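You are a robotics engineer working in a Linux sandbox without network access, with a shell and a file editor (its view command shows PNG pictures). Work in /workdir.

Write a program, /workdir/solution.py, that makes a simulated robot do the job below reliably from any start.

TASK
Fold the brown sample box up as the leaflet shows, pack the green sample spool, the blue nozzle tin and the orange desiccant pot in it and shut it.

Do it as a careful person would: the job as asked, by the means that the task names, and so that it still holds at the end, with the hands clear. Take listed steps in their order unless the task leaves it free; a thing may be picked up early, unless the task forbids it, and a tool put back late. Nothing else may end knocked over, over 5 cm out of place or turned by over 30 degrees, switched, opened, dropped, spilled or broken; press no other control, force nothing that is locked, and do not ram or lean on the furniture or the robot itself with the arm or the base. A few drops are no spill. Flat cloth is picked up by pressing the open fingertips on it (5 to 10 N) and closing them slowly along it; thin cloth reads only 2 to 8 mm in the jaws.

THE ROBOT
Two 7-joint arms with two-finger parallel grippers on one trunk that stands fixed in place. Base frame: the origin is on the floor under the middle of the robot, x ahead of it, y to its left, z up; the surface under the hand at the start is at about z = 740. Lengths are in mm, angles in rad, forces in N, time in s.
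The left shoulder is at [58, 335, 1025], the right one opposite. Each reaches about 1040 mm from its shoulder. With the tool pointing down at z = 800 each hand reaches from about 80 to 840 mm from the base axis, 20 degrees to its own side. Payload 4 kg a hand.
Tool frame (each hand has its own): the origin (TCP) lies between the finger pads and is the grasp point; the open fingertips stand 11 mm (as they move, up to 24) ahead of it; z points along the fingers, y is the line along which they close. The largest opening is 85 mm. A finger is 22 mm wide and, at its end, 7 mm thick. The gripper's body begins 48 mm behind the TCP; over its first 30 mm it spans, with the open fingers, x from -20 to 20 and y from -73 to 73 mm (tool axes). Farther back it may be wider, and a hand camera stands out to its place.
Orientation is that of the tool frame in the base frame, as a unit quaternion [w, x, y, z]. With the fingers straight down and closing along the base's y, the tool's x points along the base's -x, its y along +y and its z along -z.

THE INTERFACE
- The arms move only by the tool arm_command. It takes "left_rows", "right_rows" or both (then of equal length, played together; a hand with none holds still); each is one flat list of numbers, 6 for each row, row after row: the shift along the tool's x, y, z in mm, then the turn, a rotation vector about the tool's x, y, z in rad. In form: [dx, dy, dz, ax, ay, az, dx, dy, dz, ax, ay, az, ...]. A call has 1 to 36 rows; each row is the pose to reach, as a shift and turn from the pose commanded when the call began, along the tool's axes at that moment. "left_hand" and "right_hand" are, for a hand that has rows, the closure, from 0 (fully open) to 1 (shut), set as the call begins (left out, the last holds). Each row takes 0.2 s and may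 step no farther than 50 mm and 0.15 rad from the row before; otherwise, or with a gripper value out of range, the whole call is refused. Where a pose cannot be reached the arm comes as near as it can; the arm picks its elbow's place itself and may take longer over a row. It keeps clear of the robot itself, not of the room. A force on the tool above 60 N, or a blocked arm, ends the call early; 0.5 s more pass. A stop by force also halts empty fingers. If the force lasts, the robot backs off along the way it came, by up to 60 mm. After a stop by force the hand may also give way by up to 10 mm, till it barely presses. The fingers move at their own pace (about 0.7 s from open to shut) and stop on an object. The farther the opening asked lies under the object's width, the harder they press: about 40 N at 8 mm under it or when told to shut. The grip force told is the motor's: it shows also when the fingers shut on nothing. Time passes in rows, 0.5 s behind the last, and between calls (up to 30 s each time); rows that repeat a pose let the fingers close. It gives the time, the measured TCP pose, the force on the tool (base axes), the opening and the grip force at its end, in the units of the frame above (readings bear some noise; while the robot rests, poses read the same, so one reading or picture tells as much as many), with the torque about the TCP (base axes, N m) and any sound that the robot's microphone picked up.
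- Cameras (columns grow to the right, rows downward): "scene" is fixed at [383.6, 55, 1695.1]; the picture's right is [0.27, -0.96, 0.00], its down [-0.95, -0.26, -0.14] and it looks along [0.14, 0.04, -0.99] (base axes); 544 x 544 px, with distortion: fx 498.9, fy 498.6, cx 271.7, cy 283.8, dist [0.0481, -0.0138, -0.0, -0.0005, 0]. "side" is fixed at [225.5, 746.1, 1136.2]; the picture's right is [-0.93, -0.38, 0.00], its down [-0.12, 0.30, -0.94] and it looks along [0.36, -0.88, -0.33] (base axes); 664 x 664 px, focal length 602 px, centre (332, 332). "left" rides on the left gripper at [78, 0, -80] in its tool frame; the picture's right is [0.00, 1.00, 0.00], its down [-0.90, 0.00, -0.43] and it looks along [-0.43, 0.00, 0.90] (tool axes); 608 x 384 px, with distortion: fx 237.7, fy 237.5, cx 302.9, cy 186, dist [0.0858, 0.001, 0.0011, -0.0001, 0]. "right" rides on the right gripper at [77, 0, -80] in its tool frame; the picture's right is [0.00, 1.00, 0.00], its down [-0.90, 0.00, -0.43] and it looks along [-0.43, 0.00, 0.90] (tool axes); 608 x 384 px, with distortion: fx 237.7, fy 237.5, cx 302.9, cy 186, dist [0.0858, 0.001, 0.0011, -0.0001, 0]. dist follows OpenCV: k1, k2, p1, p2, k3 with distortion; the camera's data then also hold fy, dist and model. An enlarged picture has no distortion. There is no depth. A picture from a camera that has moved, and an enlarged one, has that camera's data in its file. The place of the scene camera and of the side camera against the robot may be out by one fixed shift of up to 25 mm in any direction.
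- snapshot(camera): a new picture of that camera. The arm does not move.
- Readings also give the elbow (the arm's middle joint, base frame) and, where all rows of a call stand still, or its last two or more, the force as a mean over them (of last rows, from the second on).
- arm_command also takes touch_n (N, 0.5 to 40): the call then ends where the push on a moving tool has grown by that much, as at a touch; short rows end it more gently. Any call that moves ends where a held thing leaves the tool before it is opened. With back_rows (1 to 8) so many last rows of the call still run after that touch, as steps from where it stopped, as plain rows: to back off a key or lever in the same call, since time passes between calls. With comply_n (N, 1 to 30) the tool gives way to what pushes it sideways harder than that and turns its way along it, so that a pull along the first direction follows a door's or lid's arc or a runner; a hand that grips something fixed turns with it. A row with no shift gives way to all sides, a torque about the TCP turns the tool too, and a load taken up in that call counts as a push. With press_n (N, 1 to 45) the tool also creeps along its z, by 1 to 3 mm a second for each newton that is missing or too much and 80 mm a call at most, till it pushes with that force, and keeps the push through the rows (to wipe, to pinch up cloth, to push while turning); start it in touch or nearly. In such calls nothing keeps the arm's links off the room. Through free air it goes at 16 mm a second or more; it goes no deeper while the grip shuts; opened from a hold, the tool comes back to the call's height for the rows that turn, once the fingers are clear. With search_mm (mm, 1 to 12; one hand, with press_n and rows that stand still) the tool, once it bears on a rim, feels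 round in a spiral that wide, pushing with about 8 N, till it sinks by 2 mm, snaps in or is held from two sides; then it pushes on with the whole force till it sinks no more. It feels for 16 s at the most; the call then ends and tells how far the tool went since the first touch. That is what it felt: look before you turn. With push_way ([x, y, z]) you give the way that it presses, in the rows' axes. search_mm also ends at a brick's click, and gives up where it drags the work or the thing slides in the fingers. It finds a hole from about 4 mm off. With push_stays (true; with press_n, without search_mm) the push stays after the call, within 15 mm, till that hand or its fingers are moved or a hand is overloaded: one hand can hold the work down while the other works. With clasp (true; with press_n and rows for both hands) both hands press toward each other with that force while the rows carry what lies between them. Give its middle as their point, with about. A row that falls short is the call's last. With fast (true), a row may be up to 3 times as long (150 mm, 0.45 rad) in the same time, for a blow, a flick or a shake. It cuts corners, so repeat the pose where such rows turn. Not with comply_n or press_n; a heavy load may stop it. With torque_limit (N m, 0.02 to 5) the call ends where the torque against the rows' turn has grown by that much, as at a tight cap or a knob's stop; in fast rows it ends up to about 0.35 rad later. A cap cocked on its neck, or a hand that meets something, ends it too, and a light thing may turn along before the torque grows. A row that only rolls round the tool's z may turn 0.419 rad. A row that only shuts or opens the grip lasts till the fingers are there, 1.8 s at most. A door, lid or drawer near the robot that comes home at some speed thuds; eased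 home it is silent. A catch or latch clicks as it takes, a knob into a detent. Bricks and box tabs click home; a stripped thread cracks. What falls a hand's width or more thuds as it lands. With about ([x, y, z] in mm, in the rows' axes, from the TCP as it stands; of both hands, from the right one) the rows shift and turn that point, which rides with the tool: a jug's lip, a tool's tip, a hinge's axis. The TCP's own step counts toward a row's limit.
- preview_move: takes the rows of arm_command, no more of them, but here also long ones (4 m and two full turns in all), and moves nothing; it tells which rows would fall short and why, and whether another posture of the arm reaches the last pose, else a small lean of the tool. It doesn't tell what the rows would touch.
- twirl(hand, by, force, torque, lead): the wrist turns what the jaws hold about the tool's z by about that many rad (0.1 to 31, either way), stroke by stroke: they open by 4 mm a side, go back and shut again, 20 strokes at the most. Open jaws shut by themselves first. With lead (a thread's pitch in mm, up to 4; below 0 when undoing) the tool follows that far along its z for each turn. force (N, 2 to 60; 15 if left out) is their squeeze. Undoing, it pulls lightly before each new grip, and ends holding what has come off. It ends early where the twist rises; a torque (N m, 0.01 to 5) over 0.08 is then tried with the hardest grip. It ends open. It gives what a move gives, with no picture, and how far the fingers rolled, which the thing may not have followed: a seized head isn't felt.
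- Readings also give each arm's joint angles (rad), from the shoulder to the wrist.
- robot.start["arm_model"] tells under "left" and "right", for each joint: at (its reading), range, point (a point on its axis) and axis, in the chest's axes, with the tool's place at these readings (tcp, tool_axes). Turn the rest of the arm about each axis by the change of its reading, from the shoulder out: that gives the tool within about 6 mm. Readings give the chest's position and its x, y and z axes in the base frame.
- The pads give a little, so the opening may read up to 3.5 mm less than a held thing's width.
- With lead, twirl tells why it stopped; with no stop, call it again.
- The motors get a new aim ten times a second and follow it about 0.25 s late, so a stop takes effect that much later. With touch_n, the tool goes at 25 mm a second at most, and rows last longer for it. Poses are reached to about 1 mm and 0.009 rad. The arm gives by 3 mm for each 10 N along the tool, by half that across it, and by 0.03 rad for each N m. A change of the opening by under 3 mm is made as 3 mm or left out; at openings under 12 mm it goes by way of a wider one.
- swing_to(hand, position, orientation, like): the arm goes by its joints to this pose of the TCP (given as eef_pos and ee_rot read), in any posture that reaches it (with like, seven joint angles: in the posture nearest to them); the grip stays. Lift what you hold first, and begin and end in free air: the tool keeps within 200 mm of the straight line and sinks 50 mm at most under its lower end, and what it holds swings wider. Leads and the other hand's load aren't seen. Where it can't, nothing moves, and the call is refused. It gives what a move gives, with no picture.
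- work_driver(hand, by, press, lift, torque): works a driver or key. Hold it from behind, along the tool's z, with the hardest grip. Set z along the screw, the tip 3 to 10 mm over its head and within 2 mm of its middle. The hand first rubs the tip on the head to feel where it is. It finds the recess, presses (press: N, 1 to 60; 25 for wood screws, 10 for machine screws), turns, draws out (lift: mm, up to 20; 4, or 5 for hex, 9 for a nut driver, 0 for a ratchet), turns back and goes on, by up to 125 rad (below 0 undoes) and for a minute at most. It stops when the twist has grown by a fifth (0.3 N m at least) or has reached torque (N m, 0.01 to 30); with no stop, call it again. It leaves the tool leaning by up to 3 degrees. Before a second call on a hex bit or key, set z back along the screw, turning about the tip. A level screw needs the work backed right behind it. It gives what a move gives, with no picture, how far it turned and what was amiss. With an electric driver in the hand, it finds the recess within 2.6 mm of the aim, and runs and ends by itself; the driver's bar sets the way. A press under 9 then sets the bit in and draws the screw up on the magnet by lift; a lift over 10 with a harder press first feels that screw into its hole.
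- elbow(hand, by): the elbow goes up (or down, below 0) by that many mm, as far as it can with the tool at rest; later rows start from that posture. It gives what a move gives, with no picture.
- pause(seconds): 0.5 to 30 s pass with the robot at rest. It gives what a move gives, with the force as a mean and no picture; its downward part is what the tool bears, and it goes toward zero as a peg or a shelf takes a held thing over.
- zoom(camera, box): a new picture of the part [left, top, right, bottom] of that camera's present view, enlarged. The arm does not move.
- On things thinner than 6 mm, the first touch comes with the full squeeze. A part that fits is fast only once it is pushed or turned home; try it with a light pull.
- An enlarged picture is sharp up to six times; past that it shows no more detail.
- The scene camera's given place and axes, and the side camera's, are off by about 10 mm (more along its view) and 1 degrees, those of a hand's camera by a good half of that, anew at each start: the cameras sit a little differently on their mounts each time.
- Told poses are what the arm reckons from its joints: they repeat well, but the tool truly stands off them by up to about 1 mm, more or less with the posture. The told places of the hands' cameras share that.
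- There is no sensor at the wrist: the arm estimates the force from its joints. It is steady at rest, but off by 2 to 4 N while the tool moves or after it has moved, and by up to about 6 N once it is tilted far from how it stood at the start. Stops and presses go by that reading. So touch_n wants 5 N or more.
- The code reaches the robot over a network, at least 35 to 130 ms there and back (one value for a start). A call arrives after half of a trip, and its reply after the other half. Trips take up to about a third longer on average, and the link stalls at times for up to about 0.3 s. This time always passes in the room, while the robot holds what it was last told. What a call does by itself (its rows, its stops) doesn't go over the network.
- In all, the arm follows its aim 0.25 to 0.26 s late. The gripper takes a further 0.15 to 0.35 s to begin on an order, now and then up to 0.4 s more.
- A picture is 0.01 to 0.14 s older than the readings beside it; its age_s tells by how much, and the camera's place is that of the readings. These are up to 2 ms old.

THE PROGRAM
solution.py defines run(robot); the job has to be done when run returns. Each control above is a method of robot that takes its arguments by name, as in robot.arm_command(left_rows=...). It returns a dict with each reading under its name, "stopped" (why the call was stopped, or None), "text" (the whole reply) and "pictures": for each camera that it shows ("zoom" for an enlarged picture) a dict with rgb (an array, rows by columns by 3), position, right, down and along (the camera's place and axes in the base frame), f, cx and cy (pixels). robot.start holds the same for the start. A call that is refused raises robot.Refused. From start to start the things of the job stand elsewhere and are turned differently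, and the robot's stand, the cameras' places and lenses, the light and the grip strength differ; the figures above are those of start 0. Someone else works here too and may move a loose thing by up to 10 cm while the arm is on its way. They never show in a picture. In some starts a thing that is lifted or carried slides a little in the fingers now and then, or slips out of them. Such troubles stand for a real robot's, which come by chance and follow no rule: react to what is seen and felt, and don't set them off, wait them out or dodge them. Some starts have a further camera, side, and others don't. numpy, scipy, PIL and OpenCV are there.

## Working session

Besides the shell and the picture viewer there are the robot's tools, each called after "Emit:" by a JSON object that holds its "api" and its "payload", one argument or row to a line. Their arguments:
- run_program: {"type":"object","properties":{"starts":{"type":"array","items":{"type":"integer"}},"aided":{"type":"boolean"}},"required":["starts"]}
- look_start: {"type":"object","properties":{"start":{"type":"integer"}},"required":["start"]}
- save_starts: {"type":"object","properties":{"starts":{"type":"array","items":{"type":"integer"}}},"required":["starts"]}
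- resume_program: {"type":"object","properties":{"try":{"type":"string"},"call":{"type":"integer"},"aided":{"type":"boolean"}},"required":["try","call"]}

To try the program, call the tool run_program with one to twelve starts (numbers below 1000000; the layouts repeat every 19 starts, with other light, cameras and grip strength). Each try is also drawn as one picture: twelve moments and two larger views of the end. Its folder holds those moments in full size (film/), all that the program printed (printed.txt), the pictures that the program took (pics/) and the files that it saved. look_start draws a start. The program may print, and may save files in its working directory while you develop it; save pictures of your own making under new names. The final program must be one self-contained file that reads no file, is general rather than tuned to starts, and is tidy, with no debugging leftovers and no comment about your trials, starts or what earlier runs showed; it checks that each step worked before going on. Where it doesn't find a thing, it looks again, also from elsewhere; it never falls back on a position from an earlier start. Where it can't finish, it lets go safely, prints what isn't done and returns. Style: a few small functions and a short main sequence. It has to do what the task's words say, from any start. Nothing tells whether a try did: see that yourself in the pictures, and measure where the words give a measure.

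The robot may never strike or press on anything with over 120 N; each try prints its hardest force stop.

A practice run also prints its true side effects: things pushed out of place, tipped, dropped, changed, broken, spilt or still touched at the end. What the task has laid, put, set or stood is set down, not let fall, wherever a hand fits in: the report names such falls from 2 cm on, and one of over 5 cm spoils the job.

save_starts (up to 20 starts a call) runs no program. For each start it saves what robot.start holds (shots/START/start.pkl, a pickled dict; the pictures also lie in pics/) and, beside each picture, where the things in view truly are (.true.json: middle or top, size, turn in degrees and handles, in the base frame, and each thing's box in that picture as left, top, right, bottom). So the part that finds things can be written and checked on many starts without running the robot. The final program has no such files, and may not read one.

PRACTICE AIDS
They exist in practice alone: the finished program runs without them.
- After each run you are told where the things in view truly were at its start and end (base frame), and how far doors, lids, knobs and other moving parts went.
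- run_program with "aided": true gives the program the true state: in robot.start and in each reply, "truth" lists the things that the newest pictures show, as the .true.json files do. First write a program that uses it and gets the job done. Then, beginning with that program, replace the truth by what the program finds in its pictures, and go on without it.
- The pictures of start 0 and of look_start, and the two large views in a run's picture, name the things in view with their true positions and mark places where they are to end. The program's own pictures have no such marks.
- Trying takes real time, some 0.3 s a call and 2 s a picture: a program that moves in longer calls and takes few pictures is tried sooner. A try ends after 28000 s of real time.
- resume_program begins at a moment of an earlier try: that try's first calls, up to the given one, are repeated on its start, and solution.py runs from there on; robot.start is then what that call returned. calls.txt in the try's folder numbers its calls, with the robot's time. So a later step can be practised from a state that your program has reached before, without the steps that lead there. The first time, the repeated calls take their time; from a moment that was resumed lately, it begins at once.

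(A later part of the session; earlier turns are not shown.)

View /tmp/a.png

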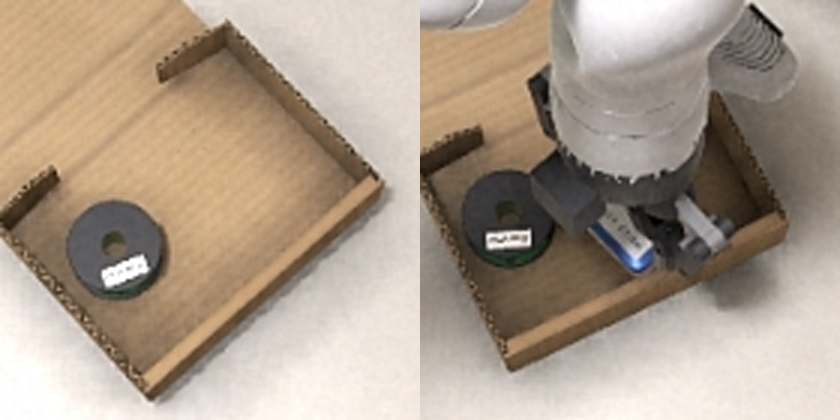

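```bash
cd /workdir && wc -l parts/*.py && cat parts/e_main.py && cat dev/build.sh
```

```text
  105 parts/a_geom.py
  231 parts/b_arms.py
  286 parts/c_sight.py
  171 parts/c_zscene.py
  392 parts/d_steps.py
  282 parts/e_main.py
 1467 total
# ---------------------------------------------------------------- moving things

class Solo:
    """A step for one hand.  Making it plans it."""
    bends = {}

    def __init__(self, scene, options, but=None):
        self.scene, self.arms = scene, scene.arms
        plan = next(filter(scene.allows, ranked(options, scene.obstacles(but))[:30]), None)
        if not plan:
            raise Trouble('no hand can get there')
        self.cost, self.hand, self.choice, self.path = plan[:4]

    def end(self):
        self.arms.park(self.hand)


def grasp(frame, width, tall, heading, lean):
    """The pose of jaws that hold an item, so wide and so tall, that stands in this frame."""
    up = 5 + FINGER * abs(sin(lean)) - drawback(width)
    aside = (up - tall / 2) * np.tan(np.radians(lean))
    return frame.pose([*aside * unit(heading), up], heading, lean * unit(heading))


def walls(box):
    """Small balls that cover the tray's walls."""
    corners = [(44, 69), (91.5, 66), (91.5, -66), (-91.5, -66), (-91.5, 66), (-44, 69)]
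    rim = refine(np.pad(corners, [(0, 0), (0, 4)]), 8)[:, :3]
    return [[*box.world(point + [0, 0, z]), 3] for point in rim for z in (10, 25, 40)]


LOW, HIGH = 49, 64      # lifts of an item: beside the walls, and over them with room for it to slide in the fingers


def carry_ways(scene, name, width):
    """Ways to carry an item that is held by this width: what speaks against each, its lift and its points in the box.

    The best leads round the tray and in at its open back, for what falls on a wall tips over.
    An oblong item that can only be had by its sides is set down behind the tray, to be taken anew.
    """
    size, place = ITEMS[name][:2]
    x, y, _ = scene.box.local(scene.items[name].origin)
    if width != size[0]:
        return [(40, HIGH, [(0, 115)])]
    if scene.packed(name):
        return [(0, LOW, [place])]
    gate, corner = np.clip(place[0], -8, 8), [(np.copysign(135, x), 115)] * int(y < 100)
    return [(7, HIGH, [place]), (0, LOW, corner + [(gate, 115), (gate, 25), place])]


class Pack(Solo):
    """Picks an item up and sets it down at its place in the tray."""

    def __init__(self, scene, name, steady):
        self.name, self.item, self.steady, size = name, scene.items[name], steady, ITEMS[name].size
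        self.slack = 12 if scene.packed(name) else 22
        obstacles, options = np.array(scene.balls(set(scene.items) - {name}) + walls(scene.box)), []
        for heading, lean in itertools.product(range(0, 360, 15 if size[0] == size[1] else 90), (0, -12, 12, -24, 24)):
            width = size[heading % 180 == 0]
            pick = grasp(self.item, width, size[2], heading, lean)
            balls = arm_balls('left', np.array([pick, raised(pick, 30)]), width + self.slack)
            room = gap(balls, obstacles[:, :3], obstacles[:, 3])
            if room <= -4:
                continue
            for (cost, lift, points), turn in itertools.product(carry_ways(scene, name, width), (0, 180)):
                put = grasp(scene.box.part(*points[-1], turn - heading), width, size[2], heading, lean)
                put[2:4] = put[2] + 3, pick[3] + wrap(put[3] - pick[3])
                carry = np.linspace(raised(pick, pick[2] + lift), raised(put, pick[2] + lift), len(points) + 1)
                carry[1:-1, :2] = scene.box.world(np.pad(points, [(0, 0), (0, 1)]))[:-1, :2]
                options.append((cost + abs(put[3] - pick[3]) / 90 + max(0, 8 - room) * 2, width, [pick, *carry, put]))
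        super().__init__(scene, options, name)
        self.width = self.choice

    def begin(self):
        """Hovers over the item and makes sure of it with the hand's camera; steady, it has been seen there twice."""
        self.arms.enter(self.hand, self.path[0], self.width + self.slack)
        self.arms.move({self.hand: [self.path[1]] * 2})
        item = find_item(self.scene.view(self.hand), ITEMS[self.name], ITEMS[self.name].near, self.item.origin, 14)
        if item and np.linalg.norm(item.origin - self.item.origin) < 11:
            self.path[:2, :3] += (item.origin - self.item.origin) / 2
        elif not self.steady:
            raise Trouble(f'the {self.name} has been moved')

    def holds(self):
        return abs(self.arms.opening(self.hand) - self.width + 1) < 4

    def work(self):
        pick, up, *way, put = self.path
        self.scene.stowed.discard(self.name)
        self.arms.move({self.hand: [up, pick]})
        self.arms.grip(self.hand, self.width - 6)
        if not self.holds():
            raise Trouble(f'the {self.name} is not in the fingers')
        self.arms.move({self.hand: [up, *way]}, step=30, carrying=True)
        self.scene.confirm()
        self.arms.move({self.hand: [raised(put, put[2] + 8), put]}, step=30, carrying=True)
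        if self.width == ITEMS[self.name].size[0]:
            self.scene.stowed.add(self.name)

    def end(self):
        """Lets go; an item that is still up in the fingers goes back to where it stood first."""
        pick, up, *_, put = self.path
        aim = self.arms.aim[self.hand]
        if aim[2] > put[2] + 4 and self.holds():
            with contextlib.suppress(Trouble):
                self.arms.move({self.hand: [raised(aim, up[2]), up, pick]}, step=30)
        self.arms.grip(self.hand, max(self.width + 12, self.arms.opening(self.hand)))
        super().end()

    def done(self):
        return self.scene.placed(self.name)


class Slide(Solo):
    """Slides the box through these frames: the tray by its front wall, the flat blank under the fingertips."""

    def __init__(self, scene, frames):
        self.goal, self.tray = frames[-1], scene.bends.get('inner wall', 0) > 70
        if self.tray:
            options = [(0., None, [frame.pose([0, -65.6, 15], heading) for frame in frames]) for heading in (0, 180)]
        else:
            options = holder_options(scene.box, [[scene.box.local(frame.world([0, 35, FLOOR])) for frame in frames]])
        super().__init__(scene, options)

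    def begin(self):
        self.arms.enter(self.hand, self.path[0], 30 * self.tray)
        self.arms.move({self.hand: [raised(self.path[0], 60)]})
        self.scene.confirm()

    def work(self):
        self.arms.move({self.hand: [raised(self.path[0], 12), self.path[0]]})
        self.arms.grip(self.hand, 0)
        self.scene.box = self.goal
        path = [pressing(self.hand, pose, [0, 0, 0 if self.tray else -15]) for pose in self.path]
        self.arms.move({self.hand: path + [self.path[-1]]}, step=20, carrying=True)

    def end(self):
        self.arms.grip(self.hand, 30 * self.tray)
        super().end()

    def done(self):
        return self.scene.box.near(self.goal, 30)


class Seat(Solo):
    """Presses the front of the tucked lid down until it lies level."""
    level = False

    def __init__(self, scene):
        super().__init__(scene, holder_options(scene.box, [(0, -30, BACK + 3)]))

    def begin(self):
        self.arms.enter(self.hand, self.path[0])
        self.scene.confirm(20)

    def work(self):
        self.arms.move({self.hand: [pressing(self.hand, self.path[0], [0, 0, -3])] * 3}, step=15)
        self.level = self.arms.pose(self.hand)[2] < self.path[0][2] + 3

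    def done(self):
        return self.level and not self.scene.in_sight


def route(box, x, y, yaw):
    """Frames that lead from the box's to this one, turning about the middle of the open box."""
    start, goal = box.part(0, 100, 0), Frame(x, y, box.yaw + wrap(yaw - box.yaw)).part(0, 100, 0)
    way = np.linspace([*start.origin[:2], start.yaw], [*goal.origin[:2], goal.yaw], 16)
    return [Frame(*values).part(0, -100, 0) for values in way]


def blank_routes(scene):
    """Ways to drag the blank a little, each with what speaks against it."""
    for shift in itertools.product(range(-180, 61, 20), range(-120, 121, 30)):
        x, y = scene.box.origin[:2] + shift
        if x > scene.top[0, 0] + 95:
            cost = 10 * any(shift) + np.hypot(*shift) / 12 + np.hypot(x - 480, y) / 15
            yield cost, route(scene.box, x, y, scene.box.yaw)


def tray_routes(scene):
    """Ways to turn the tray so that its lid lies to the left, where both hands reach all of it."""
    front, back = scene.top[:, 0]
    for x, y, yaw in itertools.product(front + np.arange(80, 300, 25), range(-140, 61, 25), (-12, 0)):
        overhangs = x < front + 100
        yield np.hypot(x - min(490, back - 270), y + 30) / 10 + 10 * overhangs, route(scene.box, x, y, yaw)


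def make_room(scene, steps, routes):
    """Slides the box, if that helps, to where these steps are easiest."""
    trial, rated = copy.copy(scene), []
    trial.arms = None
    for cost, frames in sorted(routes(scene), key=lambda option: option[0]):
        if len(rated) < 4 and scene.passable(frames):
            trial.box = frames[-1]
            trial.items = {name: frame for name, frame in scene.items.items() if not scene.packed(name)}
            try:
                cost += Slide(scene, frames).cost / 2 + sum(kind(trial, *details).cost for kind, *details in steps)
                rated.append((cost, frames))
            except Trouble:
                pass
    if not rated:
        raise Trouble('there is no place where the hands can do that')
    frames = min(rated, key=lambda option: option[0])[1]
    if not frames[-1].near(scene.box, 1):
        attempt(scene, Slide(scene, frames))


# ---------------------------------------------------------------- the job

TRAY = [(Side, 'left'), (Side, 'right'), (Ears, 'left'), (Ears, 'right'), (Front,), (Lock,)]
LID = [(Wing, 'left'), (Wing, 'right'), (Flap,), (Back,), (Shut,), (Seat,)]


def attempt(scene, step):
    """Does a step, clears the hands and looks whether it has worked."""
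    try:
        step.begin()
        step.work()
    except Trouble as trouble:
        print(f'{type(step).__name__}: {trouble}')
    with contextlib.suppress(Trouble):
        step.end()
    scene.arms.park(*HANDS)
    scene.look(step.bends)
    if step.done():
        scene.bends.update(step.bends)
        return True


def work_through(scene, steps, routes):
    """Does these steps in their order, with the box where there is room for them."""
    make_room(scene, steps, routes)
    for index, (kind, *details) in enumerate(steps):
        for _ in range(4):
            try:
                step = kind(scene, *details)
            except Trouble:
                make_room(scene, steps[index:], routes)
                continue
            if attempt(scene, step):
                break
        else:
            raise Trouble(f'the step "{" ".join([*details, kind.__name__.lower()])}" keeps failing')


def pack(scene, name):
    """Packs an item; if it comes to lie off its place, it is set right as far as the fingers fit in."""
    seen = []
    try:
        while not scene.placed(name):
            if len(seen) == 6:
                raise Trouble(f'the {name} does not get to its place')
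            seen.append(scene.items.get(name) or scene.search(name))
            attempt(scene, Pack(scene, name, any(seen[-1].near(frame, 4) for frame in seen[:-1])))
    except Trouble:
        if not scene.packed(name):
            raise


def shortfall(scene):
    """What is not done."""
    done = {'folding the tray': scene.bends.get('inner wall', 0) > 78,
            **{f'packing the {name}': scene.packed(name) for name in ITEMS},
            'shutting the lid': scene.bends.get('lid', 0) > 78}
    return ', '.join(part for part in done if not done[part]) or 'pressing the lid home'


def run(robot):
    arms = Arms(robot)
    scene = Scene(arms)
    try:
        arms.park(*HANDS)
        scene.survey()
        work_through(scene, TRAY, blank_routes)
        for name in (SPOOL, TIN, POT):
            pack(scene, name)
        work_through(scene, LID, tray_routes)
        print('The box is folded, packed and shut.')
    except (Trouble, robot.Refused) as trouble:
        with contextlib.suppress(Trouble):
            arms.park(*HANDS)
        print(f'Stopped, as {trouble}. Not done: {shortfall(scene)}.')
#!/bin/bash
# concatenates the parts into the self-contained program
cd /workdir; python3 - <<'P'
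import glob
open('solution.py','w').write('\n\n'.join(open(f).read() for f in sorted(glob.glob('parts/*.py'))))
P
python3 -c "import solution" && wc solution.py
```

```bash
cd /workdir && cat parts/a_geom.py parts/b_arms.py
```

```text
"""Folds the sample box, packs it and shuts it.

The cameras find the flat blank and the items.  Each fold is then a step in which one hand
holds the card while the other bends a panel past its place, since card springs back.
After each step the hands leave and a picture tells whether it has to be done again.

Lengths are in mm, angles in degrees, and heights count from the table top.  The box
frame has its origin in the middle of the box's floor, x to the right, y toward the lid.
A pose is [x, y, z, heading, lean x, lean y]: the tip of the shut fingers, the side
that the hand's camera is on, and the way that the hand leans over from upright.
"""
import contextlib
import copy
import itertools
import re
from collections import namedtuple

import cv2
import numpy as np
from scipy.optimize import least_squares
from scipy.spatial.transform import Rotation

HANDS = ('left', 'right')
TABLE = 740.
TIP = 24.           # the shut fingertips stand this far ahead of the TCP
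FINGER = 11.        # half the width of a finger


class Trouble(Exception):
    """A step did not go as planned."""


# ---------------------------------------------------------------- geometry

def sin(angle):
    return np.sin(np.radians(angle))


def cos(angle):
    return np.cos(np.radians(angle))


def wrap(angle):
    return (angle + 180) % 360 - 180


def bearing(vector):
    return np.degrees(np.arctan2(vector[..., 1], vector[..., 0]))


def unit(angle):
    return np.array([cos(angle), sin(angle)])


def spin(points, angle):
    """Points turned about the upright axis."""
    points = np.array(points, float)
    points[..., :2] = points[..., :2] @ np.array([unit(angle), unit(angle + 90)])
    return points


def tool_axes(poses):
    """The tool's axes, as columns, for one pose or many."""
    heading, lean_x, lean_y = np.radians(np.asarray(poses, float)[..., 3:]).T
    zero = 0 * heading
    lean = Rotation.from_rotvec(np.transpose([-lean_y, lean_x, zero]))
    return (lean * Rotation.from_rotvec(np.transpose([zero, zero, heading]))).as_matrix() * [1, -1, -1]


def raised(pose, height):
    return np.r_[pose[:2], max(pose[2], height), pose[3:]]


def refine(path, step=45., turn=8.):
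    """The path cut into pieces no longer than step and turn, without its first pose."""
    pieces = []
    for a, b in zip(path[:-1], path[1:]):
        d = b - a
        n = int(max(np.linalg.norm(d[:3]) / step, (abs(d[3]) + np.linalg.norm(d[4:])) / turn)) + 1
        pieces.append(np.linspace(a, b, n + 1)[1:])
    return np.concatenate(pieces)


class Frame:
    """A place and a heading on the table."""

    def __init__(self, x, y, yaw):
        self.origin, self.yaw = np.array([x, y, 0.]), yaw

    def world(self, points):
        return self.origin + spin(points, self.yaw)

    def local(self, points):
        return spin(np.asarray(points) - self.origin, -self.yaw)

    def part(self, x, y, yaw):
        """The frame that stands at x, y and yaw in this one."""
        return Frame(*self.world([x, y, 0])[:2], self.yaw + yaw)

    def near(self, other, mm):
        """Whether no part of the box would lie much farther apart than this in the two frames."""
        return np.linalg.norm(self.origin - other.origin) + 2 * abs(wrap(self.yaw - other.yaw)) < mm

    def pose(self, point, heading, lean=(0, 0)):
        return np.r_[self.world(point), self.yaw + heading, spin(lean, self.yaw)]
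# ---------------------------------------------------------------- the arms

SHOULDER = {'left': np.array([58., 335., 285.]), 'right': np.array([58., -335., 285.])}
PARK = {'left': np.array([350., 400., 170.]), 'right': np.array([350., -400., 170.])}
UPPER_ARM, FOREARM, WRIST = 420.8, 314.3, 333.5
ELBOW_UP = 0, 0.2, 0, 2.1, 0, 0.9       # the first six joints of a parked arm
TRAVEL = 95.        # the fingertips cross the work at this height
# Balls that cover a hand: place in the tool's axes, from the fingertips, radius, and shift along y as it opens.
HAND = np.array([[x, y * side, -z, radius, share * side] for side in (-1, 1) for x, y, z, radius, share in
                 [(-5, 3, 7, 7, .5), (5, 3, 7, 7, .5), (0, 3, 22, 11, .5), (0, 8, 38, 13, .5), (0, 24, 52, 18, .4),
                  (0, 46, 76, 21, .1), (56, 25, 162, 23, 0)]]
                + [[0, 0, -80, 30, 0], [-36, 0, -116, 24, 0], [80, 0, -108, 24, 0], [52, 0, -130, 14, 0]]
                + [[0, 0, -z, 40, 0] for z in range(115, 270, 30)] + [[0, 0, -300, 46, 0], [0, 0, -WRIST, 50, 0]])
RADII = np.r_[HAND[:, 3], [52, 56, 60, 60, 60, 60, 64, 64]]


def outreach(hand, poses):
    """From the shoulder to the wrist."""
    return poses[..., :3] - WRIST * tool_axes(poses)[..., 2] - SHOULDER[hand]


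def twist(hand, poses):
    """How far the wrist is turned from the middle of its range."""
    return poses[..., 3] - bearing(outreach(hand, poses))


def unwound(hand, path):
    """The path, with the whole turns that keep the wrist nearest to the middle of its range."""
    path = np.array(path, float)
    path[..., 3] -= 360 * np.round(np.mean(twist(hand, path)) / 360)
    return path


def arm_balls(hand, poses, opening=0.):
    """The middles of the balls that cover the hand and its arm, at each pose."""
    out = outreach(hand, poses)
    span = np.linalg.norm(out, axis=1, keepdims=True)
    along = out / span
    side = np.cross([0, 0, 1], along)
    side /= np.linalg.norm(side, axis=1, keepdims=True)
    foot = np.minimum((UPPER_ARM ** 2 - FOREARM ** 2 + span ** 2) / (2 * span), UPPER_ARM)
    swivel = -0.07 * twist(hand, poses)[:, None] - SHOULDER[hand][1] / 48
    elbow = along * foot + np.sqrt(UPPER_ARM ** 2 - foot ** 2) * (
        cos(swivel) * np.cross(along, side) + sin(swivel) * side)
    arm = [out + (elbow - out) * t for t in np.arange(1, 8) / 7] + [elbow * 0.75]
    places = HAND[:, :3] + np.outer(HAND[:, 4], [0, opening, 0])
    fingers = poses[:, None, :3] + np.einsum('nij,mj->nmi', tool_axes(poses), places)
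    return np.concatenate([fingers, SHOULDER[hand] + np.stack(arm, 1)], 1)


def gap(balls, others, radii):
    """The least room between an arm's balls and other balls."""
    a, b = balls.reshape(-1, 3), others.reshape(-1, 3)
    squares = (a * a).sum(1)[:, None] + (b * b).sum(1) - 2 * a @ b.T
    return (np.sqrt(abs(squares)) - np.resize(RADII, len(a))[:, None] - np.resize(radii, len(b))).min()


def compliance(hand, pose):
    """The matrix that tells by how many mm the fingertips give for each newton."""
    out = outreach(hand, pose)
    span = np.linalg.norm(out)
    give = span / 850 * np.outer([0.39, 0, 1], [0.39, 0, 1]) + np.diag([0.74, span / 620, 0])
    return spin(spin(give, bearing(out)).T, bearing(out))


def pressing(hand, pose, force):
    """The aim that makes fingertips at this pose push with this force."""
    return pose + np.r_[compliance(hand, pose) @ force, 0, 0, 0]


def parked(hand, pose):
    """The pose at the side from which the hand comes to this one, and to which it returns."""
    return np.r_[PARK[hand], bearing(PARK[hand] - SHOULDER[hand]) + 0.85 * twist(hand, pose), 0, 0]


def way_in(hand, pose, height=TRAVEL):
    return [raised(parked(hand, pose), height), raised(pose, height), pose]


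class Arms:
    """Moves the hands through poses and keeps the latest readings."""

    def __init__(self, robot):
        self.robot, self.reading, self.clicks, self.aim = robot, robot.start, 0, {}
        for hand, sense in zip(HANDS, (-1, 1)):
            wrist = np.degrees(self.reading[hand + '_joint angles'][6])
            self.aim[hand] = np.array([0, 0, 0, sense * wrist, 0, 0])
            self.aim[hand] = self.pose(hand)

    def pose(self, hand):
        """Where the hand is measured to be."""
        axes = Rotation.from_quat(np.roll(self.reading[hand + '_ee_rot'], -1)).as_matrix()
        tip = self.reading[hand + '_eef_pos'] + TIP * axes[:, 2] - [0, 0, TABLE]
        lean = np.degrees(np.arccos(np.clip(-axes[2, 2], -1, 1))) * unit(bearing(-axes[:, 2]))
        upright = tool_axes([0, 0, 0, 0, *lean]).T @ axes[:, 0]
        near = self.aim[hand][3]
        return np.r_[tip, near + wrap(-bearing(upright) - near), lean]

    def give(self, hand):
        """How far the hand is pushed off its aim: a measure of the force on it."""
        return (self.pose(hand) - self.aim[hand])[:3]

    def opening(self, hand):
        return self.reading[hand + '_gripper_width']

    def call(self, control, **arguments):
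        try:
            self.reading = getattr(self.robot, control)(**arguments)
        except self.robot.Refused as refusal:
            raise Trouble(refusal) from None
        self.clicks += ''.join(re.findall('heard:.*', self.reading['text'])).count('click')
        return self.reading

    def rows(self, hand, poses):
        start, axes = tool_axes(self.aim[hand]), tool_axes(poses)
        shift = poses[:, :3] - TIP * axes[..., 2] - (self.aim[hand][:3] - TIP * start[:, 2])
        return np.c_[shift @ start, Rotation.from_matrix(start.T @ axes).as_rotvec()].ravel().tolist()

    def move(self, paths, openings=None, step=45., carrying=False, **options):
        """Runs each hand through its poses, all in the same calls."""
        paths = {h: refine(np.vstack([self.aim[h], p]), step) for h, p in paths.items()}
        count = max(map(len, paths.values()))
        paths = {h: np.vstack([p] + [p[-1]] * (count - len(p))) for h, p in paths.items()}
        grips = {h + '_hand': 1 - mm / 85 for h, mm in (openings or {}).items()}
        while count:
            turned = np.max([abs(p[:, 3:] - self.aim[h][3:]).sum(1) for h, p in paths.items()], 0)
            n = min(36, count, *np.flatnonzero(turned > 165))
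            rows = {h + '_rows': self.rows(h, p[:n]) for h, p in paths.items()}
            self.call('arm_command', **rows, **grips, **options)
            self.aim.update({h: p[n - 1] for h, p in paths.items()})
            stop = self.reading['stopped'] or ''
            short = re.search(r'(\w+) hand out of reach.*?row (\d+)', self.reading['text'])
            if short and not stop:
                self.aim.update({h: p[int(short[2]) - 1] for h, p in paths.items()}, **{short[1]: self.pose(short[1])})
                raise Trouble('a pose is out of reach')
            if stop:
                self.aim.update({h: self.pose(h) for h in paths})
                if carrying or 'left the tool' not in stop:
                    raise Trouble(stop)
                done = int(re.search(r'row (\d+)', stop)[1]) - 1
                return self.move({h: p[done:] for h, p in paths.items()}, openings, step, **options)
            paths, count = {h: p[n:] for h, p in paths.items()}, count - n

    def grip(self, hand, opening):
        self.move({hand: [self.aim[hand]] * 2}, {hand: opening})

    def wait(self, seconds):
        self.call('pause', seconds=seconds)

    def away(self, hand):
        return np.linalg.norm(self.aim[hand][:2] - PARK[hand][:2]) > 5

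    def park(self, *hands, height=TRAVEL):
        """Lifts the hands and takes them to the sides, one after the other; one that is hindered tries again later."""
        for hand in filter(self.away, hands * 3):
            with contextlib.suppress(Trouble):
                self.move({hand: way_in(hand, self.aim[hand], height)[1::-1]})
                self.settle(hand)
        if any(map(self.away, hands)):
            raise Trouble('a hand cannot get clear')

    def settle(self, hand):
        """Gives a parked arm that has gone over its shoulder, or is off its aim, its usual posture again."""
        joints, axes = self.reading[hand + '_joint angles'], tool_axes(self.aim[hand])
        if joints[1] < 0 or np.linalg.norm(self.give(hand)) > 2.5:
            position = self.aim[hand][:3] - TIP * axes[:, 2] + [0, 0, TABLE]
            orientation = np.roll(Rotation.from_matrix(axes).as_quat(), 1)
            self.call('swing_to', hand=hand, position=position.tolist(), orientation=orientation.tolist(),
                      like=[*ELBOW_UP, joints[6]])

    def can_follow(self, *plans):
        """Whether the robot finds that parked hands, coming in one after the other, reach all of their plans."""
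        ways = [refine(np.array([self.aim[plan.hand], *way_in(plan.hand, plan.path[0], plan.height)]), 400, 60)
                for plan in plans]
        count, rows = sum(map(len, ways)), {}
        for index, (plan, way) in enumerate(zip(plans, ways)):
            way = np.vstack([self.aim[plan.hand]] * sum(map(len, ways[:index])) + [way] + [way[-1]] * 36)[:count]
            steps = np.linspace(0, len(plan.path) - 1, min(36 - count, 16)).round().astype(int) * (plan is plans[-1])
            rows[plan.hand + '_rows'] = self.rows(plan.hand, np.vstack([way, plan.path[steps]]))
        with contextlib.suppress(self.robot.Refused):
            return 'short by' not in self.robot.preview_move(**rows)['text']

    def enter(self, hand, pose, opening=0., height=TRAVEL):
        """Brings a parked hand to above the pose."""
        self.move({hand: way_in(hand, pose, height)[:2]}, {hand: opening})


def strain(hand, path, obstacles):
    """How awkward the path is for this arm; infinite where it can't be done."""
    wrists = outreach(hand, path)
    span = np.linalg.norm(wrists, axis=1)
    room = gap(arm_balls(hand, path), obstacles[:, :3], obstacles[:, 3])
    if span.max() > 715 or span.min() < 280 or room < 0 or path[:, 0].min() < 200:
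        return np.inf
    stretch = span.max() / 200 + max(0, span.max() - 660) ** 2 / 150 + max(0, 200 - wrists[:, 0].min()) ** 2 / 200
    turning = np.linalg.norm(path[:, 4:], axis=1).max() / 3 + (abs(twist(hand, path)).max() / 120) ** 4
    return stretch + turning + max(0, 12 - room)


Plan = namedtuple('Plan', 'cost hand choice path height balls')


def ranked(options, obstacles, height=TRAVEL):
    """Plans for either hand from options, (cost, choice, path), the easiest first."""
    plans = []
    for (cost, choice, path), hand in itertools.product(options, HANDS):
        path = unwound(hand, path)
        cost += strain(hand, path, obstacles)
        if np.isfinite(cost):
            sweep = np.vstack([refine(np.array(way_in(hand, path[0], height)), 45, 30),
                               refine(np.vstack([path[0], path]), 40, 10)])
            plans.append(Plan(cost, hand, choice, path, height, arm_balls(hand, sweep)))
    if not plans:
        raise Trouble('no hand can get there')
    return sorted(plans, key=lambda plan: plan.cost)


def best_pair(workers, holders, mismatch, least):
    """The working and holding hand that go best together with more than the least room: cost, room and both plans."""
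    best = np.inf, 0, None, None
    for work in workers:
        for hold in holders:
            if work.cost + hold.cost >= best[0]:
                break
            cost = work.cost + hold.cost + mismatch(work.choice, hold.path[0])
            if hold.hand != work.hand and cost < best[0]:
                room = gap(work.balls, arm_balls(hold.hand, hold.path), RADII)
                cost += max(0, 35 - room) ** 2 / 40 if room > least else np.inf
                if cost < best[0]:
                    best = cost, room, work, hold
    return best
```

```bash
cd /workdir && cat parts/c_sight.py parts/c_zscene.py
```

```text
# ---------------------------------------------------------------- the shapes

# Each panel's parent, the way it points from its crease, and its outline, flat, from that crease on.
# The middle panels are given by their right half, the paired ones by the right one.
MIDDLE = {'floor': (None, 90, [(91.5, -69), (91.5, 69)]),
          'front wall': ('floor', -90, [(92.5, -69), (92.5, -110.1)]),
          'wall top': ('front wall', -90, [(88.3, -110.1), (88, -116.9)]),
          'inner wall': ('wall top', -90, [(88, -116.9), (85.5, -155)]),
          'back wall': ('floor', 90, [(91.3, 69), (91.3, 110.2)]),
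          'lid': ('back wall', 90, [(87, 110.2), (87, 238)]),
          'flap': ('lid', 90, [(81.5, 238), (70.5, 270.3)])}
PAIRED = {'side': ('floor', 0, [(91.5, -65.7), (132.3, -65.7), (132.3, 65.7), (91.5, 65.7)]),
          'front ear': ('side', -90, [(94.4, -65.7), (94.4, -117.5), (120, -117.5), (130.3, -97.5), (130.3, -65.7)]),
          'back ear': ('side', 90, [(94.4, 65.7), (94.4, 113.5), (121, 113.5), (130.3, 94), (130.3, 65.7)]),
          'wing': ('lid', 0, [(87, 116.2), (93, 117.5), (100, 123), (113, 141), (119, 153), (119, 219), (87, 231)]),
          'tab': ('inner wall', -90, [(33, -155), (35, -157.6), (65, -157.6), (67, -155)])}
SIDES = {'left': -1, 'right': 1}
PANELS = {name: (parent, way, np.vstack([half, np.flipud(half) * [-1, 1]]))
          for name, (parent, way, half) in MIDDLE.items()}
PANELS.update({f'{hand} {name}': (parent if parent in MIDDLE else f'{hand} {parent}', 90 + side * (way - 90),
                                  np.multiply(outline, [side, 1]))
               for name, (parent, way, outline) in PAIRED.items() for hand, side in SIDES.items()})


def prism(outline, low, high):
    return np.array([np.column_stack([outline, [z] * len(outline)]) for z in (low, high)])


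def folded(bends):
    """The corners of each panel's two faces in the box frame, when the creases are bent by these angles."""
    moves, panels = {None: (np.eye(3), 0)}, {}
    for name, (parent, way, outline) in PANELS.items():
        (axes, shift), root = moves[parent], np.append(outline[0], 1.5)
        turn = cv2.Rodrigues(np.append(unit(way - 90), 0) * np.radians(bends.get(name, 0)))[0]
        axes, shift = moves[name] = axes @ turn, shift + axes @ (root - turn @ root)
        panels[name] = prism(outline, 0, 3) @ axes.T + shift
    return panels


def disc(radius):
    return radius * unit(np.arange(0, 360, 15)).T


def oblong(length, width):
    return np.array([(1, 1), (-1, 1), (-1, -1), (1, -1)]) * [length / 2, width / 2]


# ---------------------------------------------------------------- pictures

GRAIN = 2.          # the size of a pixel in a plan of the table


class Lens:
    """What is learnt about a camera: how far its told place is off, turn and shift, and how it shows the table."""

    def __init__(self):
        self.error, self.white = np.zeros(6), None


class View:
    """A picture, as its warmth, greenness and light against the table's, and a mask of what is known in it."""

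    def __init__(self, picture, lens):
        red, green, blue = cv2.split(np.log(cv2.GaussianBlur(np.float32(picture['rgb']), (0, 0), 0.7) + 6))
        tones = np.dstack([red - blue, green - (red + blue) / 2, green])
        if lens.white is None:
            bright = tones[green > np.percentile(green, 55)]
            lens.white = np.median(bright[bright[:, 0] < np.percentile(bright[:, 0], 60)], axis=0)
        self.picture, self.error, self.tones, self.known = picture, lens.error, tones - lens.white, 0 * green

    def camera(self):
        axes = np.array([self.picture[k] for k in ('right', 'down', 'along')])
        return (self.picture['position'] - [0, 0, TABLE] + self.error[3:] @ axes,
                cv2.Rodrigues(np.radians(self.error[:3]))[0] @ axes)

    def pixels(self, points):
        position, axes = self.camera()
        x, y, depth = np.moveaxis((points - position) @ axes.T, -1, 0)
        x, y = x / np.maximum(depth, 1), y / np.maximum(depth, 1)
        k1, k2, p1, p2, k3 = self.picture.get('dist', [0] * 5)
        r = np.minimum(x * x + y * y, 3)
        gain = 1 + r * (k1 + r * (k2 + r * k3))
        x, y = x * gain + 2 * p1 * x * y + p2 * (r + 2 * x * x), y * gain + 2 * p2 * x * y + p1 * (r + 2 * y * y)
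        return np.stack([self.picture['cx'] + self.picture['f'] * x,
                         self.picture['cy'] + self.picture.get('fy', self.picture['f']) * y], -1)

    def shadow(self, points):
        """The places on the table that these points hide."""
        position = self.camera()[0]
        return (position + (points - position) * position[2] / (position[2] - points[..., 2:]))[..., :2]

    def plan(self, likeness, middle, reach):
        """A likeness, and what is known, laid flat on the table round middle, with x along the rows."""
        steps = GRAIN * np.arange(-(reach // GRAIN), reach // GRAIN + 1)
        x, y = np.meshgrid(middle[0] + steps, middle[1] + steps)
        pixels = self.pixels(np.dstack([x, y, 0 * x]))
        return likeness(*cv2.split(sample(self.tones, pixels))), sample(self.known, pixels)

    def cover(self, frame, solids):
        """A mask of what these solids hide."""
        mask = 0 * self.known
        for corners in solids:
            paint(mask, self.pixels(frame.world(corners)), 1)
        return mask


def sample(image, pixels):
    return cv2.remap(image, np.float32(pixels), None, cv2.INTER_LINEAR)


def paint(canvas, corners, value):
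    hull = cv2.convexHull(np.int32(np.round(corners.reshape(-1, 2) * 16)))
    cv2.fillConvexPoly(canvas, hull, value, shift=4)


def morph(plan, operation, mm):
    size = int(mm / GRAIN) | 1
    return cv2.morphologyEx(plan, operation, cv2.getStructuringElement(cv2.MORPH_ELLIPSE, (size, size)))


def ramp(values, none, full):
    return np.clip((values - none) / (full - none), 0, 1)


def brown(warm, green, light):
    return ramp(warm, 0.14, 0.32) * ramp(warm, 1., 0.8) * ramp(light, -2.2, -1.8)


def blue(warm, green, light):
    return morph(ramp(warm, -0.16, -0.34) * ramp(green, 0.2, 0.1), cv2.MORPH_CLOSE, 38)


def black(warm, green, light):
    grey = ramp(warm, 0.26, 0.12) * ramp(green, 0.26, 0.14)
    return morph(ramp(morph(light * grey, cv2.MORPH_BLACKHAT, 74), 0.25, 0.55), cv2.MORPH_CLOSE, 18)


def dark(warm, green, light):
    return morph(ramp(np.percentile(light, 70) - light, 0.7, 1.), cv2.MORPH_CLOSE, 18)


def white(warm, green, light):
    """Small bright faces with something written on them."""
    face, pale = morph(light, cv2.MORPH_CLOSE, 8), ramp(light, -0.9, -0.6) * ramp(abs(warm), 0.22, 0.14)
    writing = ramp(face - light, 0.03, 0.08) * morph(pale, cv2.MORPH_ERODE, 14)
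    return pale * ramp(morph(face, cv2.MORPH_TOPHAT, 46), 0.01, 0.04) * morph(writing, cv2.MORPH_DILATE, 30)


def lettered(warm, green, light):
    strokes = ramp(morph(light, cv2.MORPH_BLACKHAT, 4), 0.04, 0.08) * ramp(morph(warm, cv2.MORPH_DILATE, 10), 0.3, 0.2)
    return morph(morph(morph(strokes, cv2.MORPH_CLOSE, 8), cv2.MORPH_OPEN, 6), cv2.MORPH_DILATE, 26)


def bare(warm, green, light):
    even = morph(light, cv2.MORPH_GRADIENT, 4) < 0.15
    return np.float32(even & (abs(warm) < 0.14) & (green < 0.1) & (light > -0.55))


def stencil(view, frame, solids, reach):
    """Weights that compare the plan of these solids with a rim round them."""
    half = int(reach // GRAIN)
    inside = np.zeros((2 * half + 1, 2 * half + 1), np.float32)
    for corners in solids:
        paint(inside, (view.shadow(frame.world(corners)) - frame.origin[:2]) / GRAIN + half, 1)
    rim = morph(inside, cv2.MORPH_DILATE, 18) - inside
    return inside / max(inside.sum(), 1) - rim / max(rim.sum(), 1)


def match(view, likeness, solids, middle, stray, yaws):
    """The frame within stray of middle in which the solids best cover the likeness, and how well, up to 1."""
    reach = max(np.linalg.norm(view.shadow(middle + c) - middle[:2], axis=-1).max() for c in solids) + 30
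    plan, known = view.plan(likeness, middle, reach + stray)
    found = []
    for yaw in yaws:
        weights = stencil(view, Frame(*middle[:2], yaw), solids, reach)
        scores = cv2.matchTemplate(plan * (1 - known), weights, cv2.TM_CCORR)
        _, score, _, place = cv2.minMaxLoc(scores)
        found.append((Frame(*middle[:2] + GRAIN * np.subtract(place, len(scores) // 2), yaw), score))
    return max(found, key=lambda entry: entry[1])


def outline_hits(view, frame, panels, reach):
    """Points on the box's outline, the outward normal at each in the picture, and where along it the card ends."""
    def across(image, middles, steps):
        return sample(image, middles[:, None] + normals[:, None] * np.c_[steps])

    points, aheads = [], []
    for corners in panels:
        for a, b in zip(corners.swapaxes(0, 1), np.roll(corners, -1, 1).swapaxes(0, 1)):
            length = np.linalg.norm(b[0] - a[0])
            for t in np.arange(3, length - 2, 5):
                points.append(a + (b - a) * t / length)
                aheads.append(points[-1][0] + (b - a)[0] / length)
    points = np.array(points)
    faces = view.pixels(frame.world(points))
    normals = unit(bearing(view.pixels(frame.world(aheads)) - faces[:, 0]) + 90).T
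    beside = across(view.cover(frame, panels), faces.mean(1), [-5, -3, 3, 5]) @ [0.5, 0.5, -0.5, -0.5]
    normals *= np.sign(beside)[:, None]
    outer = np.arange(len(points)), np.einsum('nfk,nk->nf', faces, normals).argmax(1)
    steps = np.arange(-reach - 1, reach + 1.1, 0.25)
    warm = np.clip(across(view.tones, faces[outer], steps)[..., 0], -0.1, 0.7)
    drop = warm[:, :-8] - warm[:, 8:]
    peak = np.maximum(drop - 0.7 * drop.max(1, keepdims=True), 0)
    ends = peak @ steps[4:-4] / (peak.sum(1) + 1e-9)
    within, beyond = across(view.tones, faces[outer] + normals * ends[:, None], [-3, 3]).transpose(1, 2, 0)
    good = (abs(beside) > 0.9) & (drop.max(1) > 0.12) & (brown(*within) > 0.5) & beyond.any(0)
    return points[outer][good], normals[good], (np.sum(faces[outer] * normals, 1) + ends)[good]


CAMERA_ERROR = np.array([1, 1, 1, 12, 12, 12])      # how far a camera is usually off


def fit_box(views, frame, bends, errors=()):
    """The frame that lays the box's outline on the views; the cameras' errors are fitted with it."""
    def adopt(guess):
        for error, values in zip(errors, guess[3:].reshape(-1, 6)):
            error[:] = values
        return Frame(*guess[:3])

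    def costs(guess):
        box = adopt(guess)
        miss = np.concatenate([np.sum(view.pixels(box.world(points)) * normals, 1) - ends
                               for view, (points, normals, ends) in zip(views, hits)])
        return np.r_[miss / np.hypot(1, 4 * miss / reach) ** 0.75, (guess[:3] - start) / 50,
                     3 * (guess[3:].reshape(-1, 6) / CAMERA_ERROR).ravel()]

    start = np.r_[frame.origin[:2], frame.yaw]
    guess = np.concatenate([start, *errors])
    for reach in (12, 8, 5, 3, 2) if errors else (8, 4, 2):
        hits = [outline_hits(view, adopt(guess), folded(bends).values(), reach) for view in views]
        guess = least_squares(costs, guess).x
    return adopt(guess)


# An item's length, width and height, its place in the box, its likeness from afar and in a hand's shade, its shape.
Item = namedtuple('Item', 'size place far near shape')
SPOOL, TIN, POT = 'green sample spool', 'blue nozzle tin', 'orange desiccant pot'
ITEMS = {TIN: Item((59, 39, 20), (50, 7), blue, blue, prism(oblong(58, 38), 10, 20)),
         SPOOL: Item((56, 56, 24), (-47, 10), black, dark, prism(disc(28), 0, 24)),
         POT: Item((35, 35, 28), (5, 22), white, lettered, prism(disc(17), 28, 28))}


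def bulk(item):
    return [prism(oblong(*item.size[:2]) * 1.1, 0, item.size[2])]


def find_item(view, item, likeness, middle, stray):
    """The item's frame within stray of middle, or None; it is then known in the view."""
    yaws = range(0, 180, 3) if item.size[0] != item.size[1] else [0]
    frame, _ = match(view, likeness, [item.shape], middle, stray, yaws[::4])
    frame, score = match(view, likeness, [item.shape], frame.origin, min(stray, 40), yaws)
    if score > 0.55:
        view.known = np.maximum(view.known, view.cover(frame, bulk(item)))
        return frame


def extent(shares):
    """Where the shares first drop, on either side of their middle."""
    middle = len(shares) // 2
    down, up = (np.argmax(np.r_[half, 0] < 0.8) for half in (shares[middle::-1], shares[middle:]))
    return middle - down, middle + up


def clear_top(view, box, items):
    """The corners of the oblong of table round the flat blank on which nothing but the items stands."""
    view.known = np.max([view.cover(box, folded({}).values())]
                        + [view.cover(frame, bulk(ITEMS[name])) for name, frame in items.items()], 0)
    plan, known = view.plan(bare, box.origin, 500)
    clear = morph(np.maximum(plan, morph(known, cv2.MORPH_DILATE, 18)), cv2.MORPH_CLOSE, 4)
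    clear, middle = cv2.morphologyEx(clear, cv2.MORPH_OPEN, np.ones((31, 31))), len(clear) // 2
    rows = extent(clear[:, middle - 10:middle + 50].mean(1))
    columns = extent(clear[slice(*rows)].mean(0))
    rows = extent(clear[:, slice(*columns)].mean(1))
    return box.origin[:2] + GRAIN * (np.c_[columns, rows] - middle)


def fit_bends(view, frame, bends, aims):
    """The bends, on the way from those given to the aims, with which the box best covers the card."""
    def stage(share):
        return bends | {name: bends.get(name, 0) * (1 - share) + aim * share for name, aim in aims.items()}

    def score(share):
        return np.vdot(card, view.cover(frame, folded(stage(share)).values())) + 100 * share

    card = 2 * brown(*cv2.split(view.tones)) - 1
    return stage(max(np.linspace(0, 1, 13), key=score))
# ---------------------------------------------------------------- the scene

class Scene:
    """Where the box and the items are, how the box is folded, and where the table is clear."""

    def __init__(self, arms):
        self.arms, self.lenses = arms, {camera: Lens() for camera in ('scene', *HANDS)}
        self.box = Frame(520, 0, 0)     # the search begins in the middle of the hands' reach
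        self.bends, self.items, self.in_sight, self.stowed, self.top, self.close = {}, {}, {}, set(), None, None

    def view(self, camera):
        return View(self.arms.robot.snapshot(camera=camera)['pictures'][camera], self.lenses[camera])

    def close_up(self, wide):
        """The box, enlarged out of the scene camera's view."""
        pixels = wide.pixels(self.box.world(np.vstack([self.corners(), self.corners() * [1, 1, 0]])))
        half = np.clip(np.ptp(pixels, axis=0).max() / 2 + 22, len(wide.known) / 5.7, len(wide.known) / 2 - 1)
        middle = np.clip((pixels.min(0) + pixels.max(0)) / 2, half, len(wide.known) - half)
        reply = self.arms.robot.zoom(camera='scene', box=np.r_[middle - half, middle + half].astype(int).tolist())
        return View(reply['pictures']['zoom'], self.lenses['scene'])

    def hand_views(self, hand, target):
        """Pictures of a place from two spots and from opposite sides, which tell the hand camera's errors."""
        toward = target[:2] - SHOULDER[hand][:2]
        spot = SHOULDER[hand][:2] + toward * min(1, 580 / np.linalg.norm(toward))
        now, views = self.arms.aim[hand][3], []
        poses = sorted((unwound(hand, np.r_[spot, 260, self.box.yaw + heading, 0, 0]) for heading in (0, 180)),
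                       key=lambda pose: abs(pose[3] - now))
        for pose in [poses[0] + [*170 * unit(bearing(PARK[hand][:2] - spot)), 0, 0, 0, 0]] + poses:
            self.arms.move({hand: [pose] * 3}, {hand: 85})
            views.append(self.view(hand))
        self.arms.park(hand)
        return views

    def overview(self):
        """The scene camera's view, with the hands known in it."""
        view = self.view('scene')
        hands = [ball + prism(disc(radius + 5), -radius, radius) for hand, pose in self.arms.aim.items()
                 for ball, radius in zip(arm_balls(hand, pose[None], self.arms.opening(hand))[0], HAND[:, 3])]
        view.known = view.cover(Frame(0, 0, 0), hands)
        return view

    def views(self, target):
        """The overview and, for as long as more are asked for, the hands' views of a place, the fingers known."""
        yield self.overview()
        for hand in HANDS:
            for view in reversed(self.hand_views(hand, target)):
                height, width = view.known.shape
                view.known[height * 3 // 5:, abs(np.linspace(-1, 1, width)) > 0.28] = 1
                yield view

    def corners(self):
        return np.concatenate(list(folded(self.bends).values()), 1).reshape(-1, 3)

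    def sighting(self, view, stray, turn=0, aims={}):
        """The frame, near the box's, in which it best covers the card in this view, and how well."""
        return match(view, brown, folded({**self.bends, **aims}).values(), self.box.origin, stray,
                     self.box.yaw + np.arange(-turn, turn + 1, 4))

    def locate(self, view, stray, turn, aims={}):
        """The box's frame as this view shows it, or None."""
        frame, score = self.sighting(view, stray, turn, aims)
        return fit_box([view], frame, {**self.bends, **aims}) if score > 0.3 else None

    def survey(self):
        """Finds the flat blank, and on it the errors of all cameras; then the items and the clear part of the table."""
        for _ in range(3):
            wide = self.overview()
            rough = self.box = self.locate(wide, 300, 180) or self.box
            close = self.close_up(wide)
            views = [view for hand in HANDS for view in self.hand_views(hand, rough.world([0, 90, 0]))]
            self.box = self.locate(views[1], 300, 180) or rough
            self.lenses['scene'].error[3:] += wide.camera()[1] @ (self.box.origin - rough.origin)
            self.box = fit_box([close] + views, self.box, {}, [lens.error for lens in self.lenses.values()])
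            if all(self.sighting(view, 4)[1] > 0.75 for view in (close, views[2], views[5])):
                items = self.find_items(wide, self.box.world([0, 55, 0])[:2] + [[-400], [400]])
                self.top = clear_top(wide, self.box, items)
                return self.look()
            self.lenses = {camera: Lens() for camera in self.lenses}
        raise Trouble('the flat box is not to be found')

    def find_items(self, view, area=None):
        """The items that stand in the oblong between these corners, or on the clear table and a little to its left."""
        area = self.top + [[-10, -10], [0, 120]] if area is None else area
        middle, size = Frame(*area.mean(0), 0), np.ptp(area, axis=0)
        view.known = np.maximum(view.known, 1 - view.cover(middle, [prism(oblong(*size), 0, 0)]))
        found = {name: find_item(view, item, item.far, middle.origin, size.max() / 2) for name, item in ITEMS.items()}
        return {name: frame for name, frame in found.items() if frame}

    def search(self, name):
        """Looks again, also with the hands' cameras, for an item that is missing."""
        for view in self.views(self.top.mean(0)):
            found = self.find_items(view)
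            if name in found:
                return self.items.setdefault(name, found[name])
        raise Trouble(f'the {name} is not to be found')

    def look(self, aims={}):
        """Finds the box and the items afresh, and how far the creases named in aims have come toward them."""
        for by_hand, wide in enumerate(self.views(self.box.origin)):
            guess = max(({}, aims), key=lambda shape: self.sighting(wide, 130, 24, shape)[1]) if aims else {}
            box = self.locate(wide, 130, 24, guess) or self.locate(wide, 350, 180, guess)
            if box:
                break
        else:
            raise Trouble('the box is not to be found')
        self.box = box
        self.close = close = wide if by_hand else self.close_up(wide)
        self.box = fit_box([close], self.box, {**self.bends, **guess})
        if aims:
            self.bends = fit_bends(close, self.box, self.bends, aims)
            self.box = fit_box([close], self.box, self.bends)
        self.in_sight = {name: frame for name, frame in self.find_items(wide).items()
                         if name not in self.stowed or np.linalg.norm(frame.origin - self.box.origin) < 160}
        self.items = {name: self.box.part(*ITEMS[name].place, 90) for name in self.stowed} | self.in_sight

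    def ear(self, name):
        """How far an ear was bent at the last look; it is seen edge on, but its open flutes show dark."""
        def darkness(bend):
            edge = np.linspace(*folded(self.bends | {name: bend})[name].mean(0)[2:4], 20)
            return sample(flutes, self.close.pixels(self.box.world([edge]))).mean()

        flutes = cv2.morphologyEx(cv2.split(self.close.tones)[2], cv2.MORPH_BLACKHAT, np.ones((11, 11)))
        return max(range(-45, 121, 3), key=darkness)

    def confirm(self, stray=4):
        """Makes sure, with a hand about to come down, that the box is not seen farther than stray from its place."""
        view = self.view('scene')
        if self.sighting(view, 130, 12)[1] > max(self.sighting(view, stray)[1] + 0.1, 0.25):
            raise Trouble('the box has been moved')

    def packed(self, name):
        return name in self.items and all(abs(self.box.local(self.items[name].origin)[:2]) < (75, 52))

    def placed(self, name):
        """Whether the item lies in the tray so that it leaves room for the others and for the lid."""
        (length, width, _), place = ITEMS[name][:2]
        return self.packed(name) and all(abs(self.box.local(self.items[name].origin)[:2] - place) < (8, 18)) and (
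            length == width or abs(cos(self.items[name].yaw - self.box.yaw)) < 0.25)

    def balls(self, names):
        """Balls that cover these items."""
        return [[*self.items[name].world([x, 0, size[2] / 2]), size[1] / 2 + 2] for name in names
                for size in [ITEMS[name].size] for x in np.unique(np.array([-0.7, 0.7]) * (size[0] - size[1]))]

    def obstacles(self, but=None):
        """Balls that cover the loose items, and a huge one for all that stands behind the clear part of the table."""
        loose = [name for name in self.items if name != but and not self.packed(name)]
        return np.array(self.balls(loose) + [[self.top[1, 0] + 9000, 0, 0, 9000]])

    def allows(self, *plans):
        """Whether the robot agrees to these plans; in a scene without arms, steps are only rehearsed."""
        return not self.arms or self.arms.can_follow(*plans)

    def brink(self, point):
        """Whether a finger that feels along the table toward this point might catch on something."""
        (front, right), (_, left) = self.top
        return abs(point[0] - front) < 10 or not right + 32 < point[1] < left - 32

    def passable(self, frames):
        """Whether the box can slide through these frames without running into anything."""
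        hull = cv2.convexHull(np.float32(self.corners()[:, :2]))
        (_, right), (back, left) = self.top

        def room(frame):
            x, y, _ = frame.world(np.c_[hull[:, 0], 0 * hull[:, 0, 0]]).T
            to_items = [-cv2.pointPolygonTest(hull, frame.local(ball[:3])[:2], True) - ball[3]
                        for ball in self.obstacles()[:-1]]
            return np.array([back - x.max(), y.min() - right, left - y.max(), *to_items])

        return np.all([room(frame) for frame in frames] >= np.minimum(room(self.box) - 1, 8))
```

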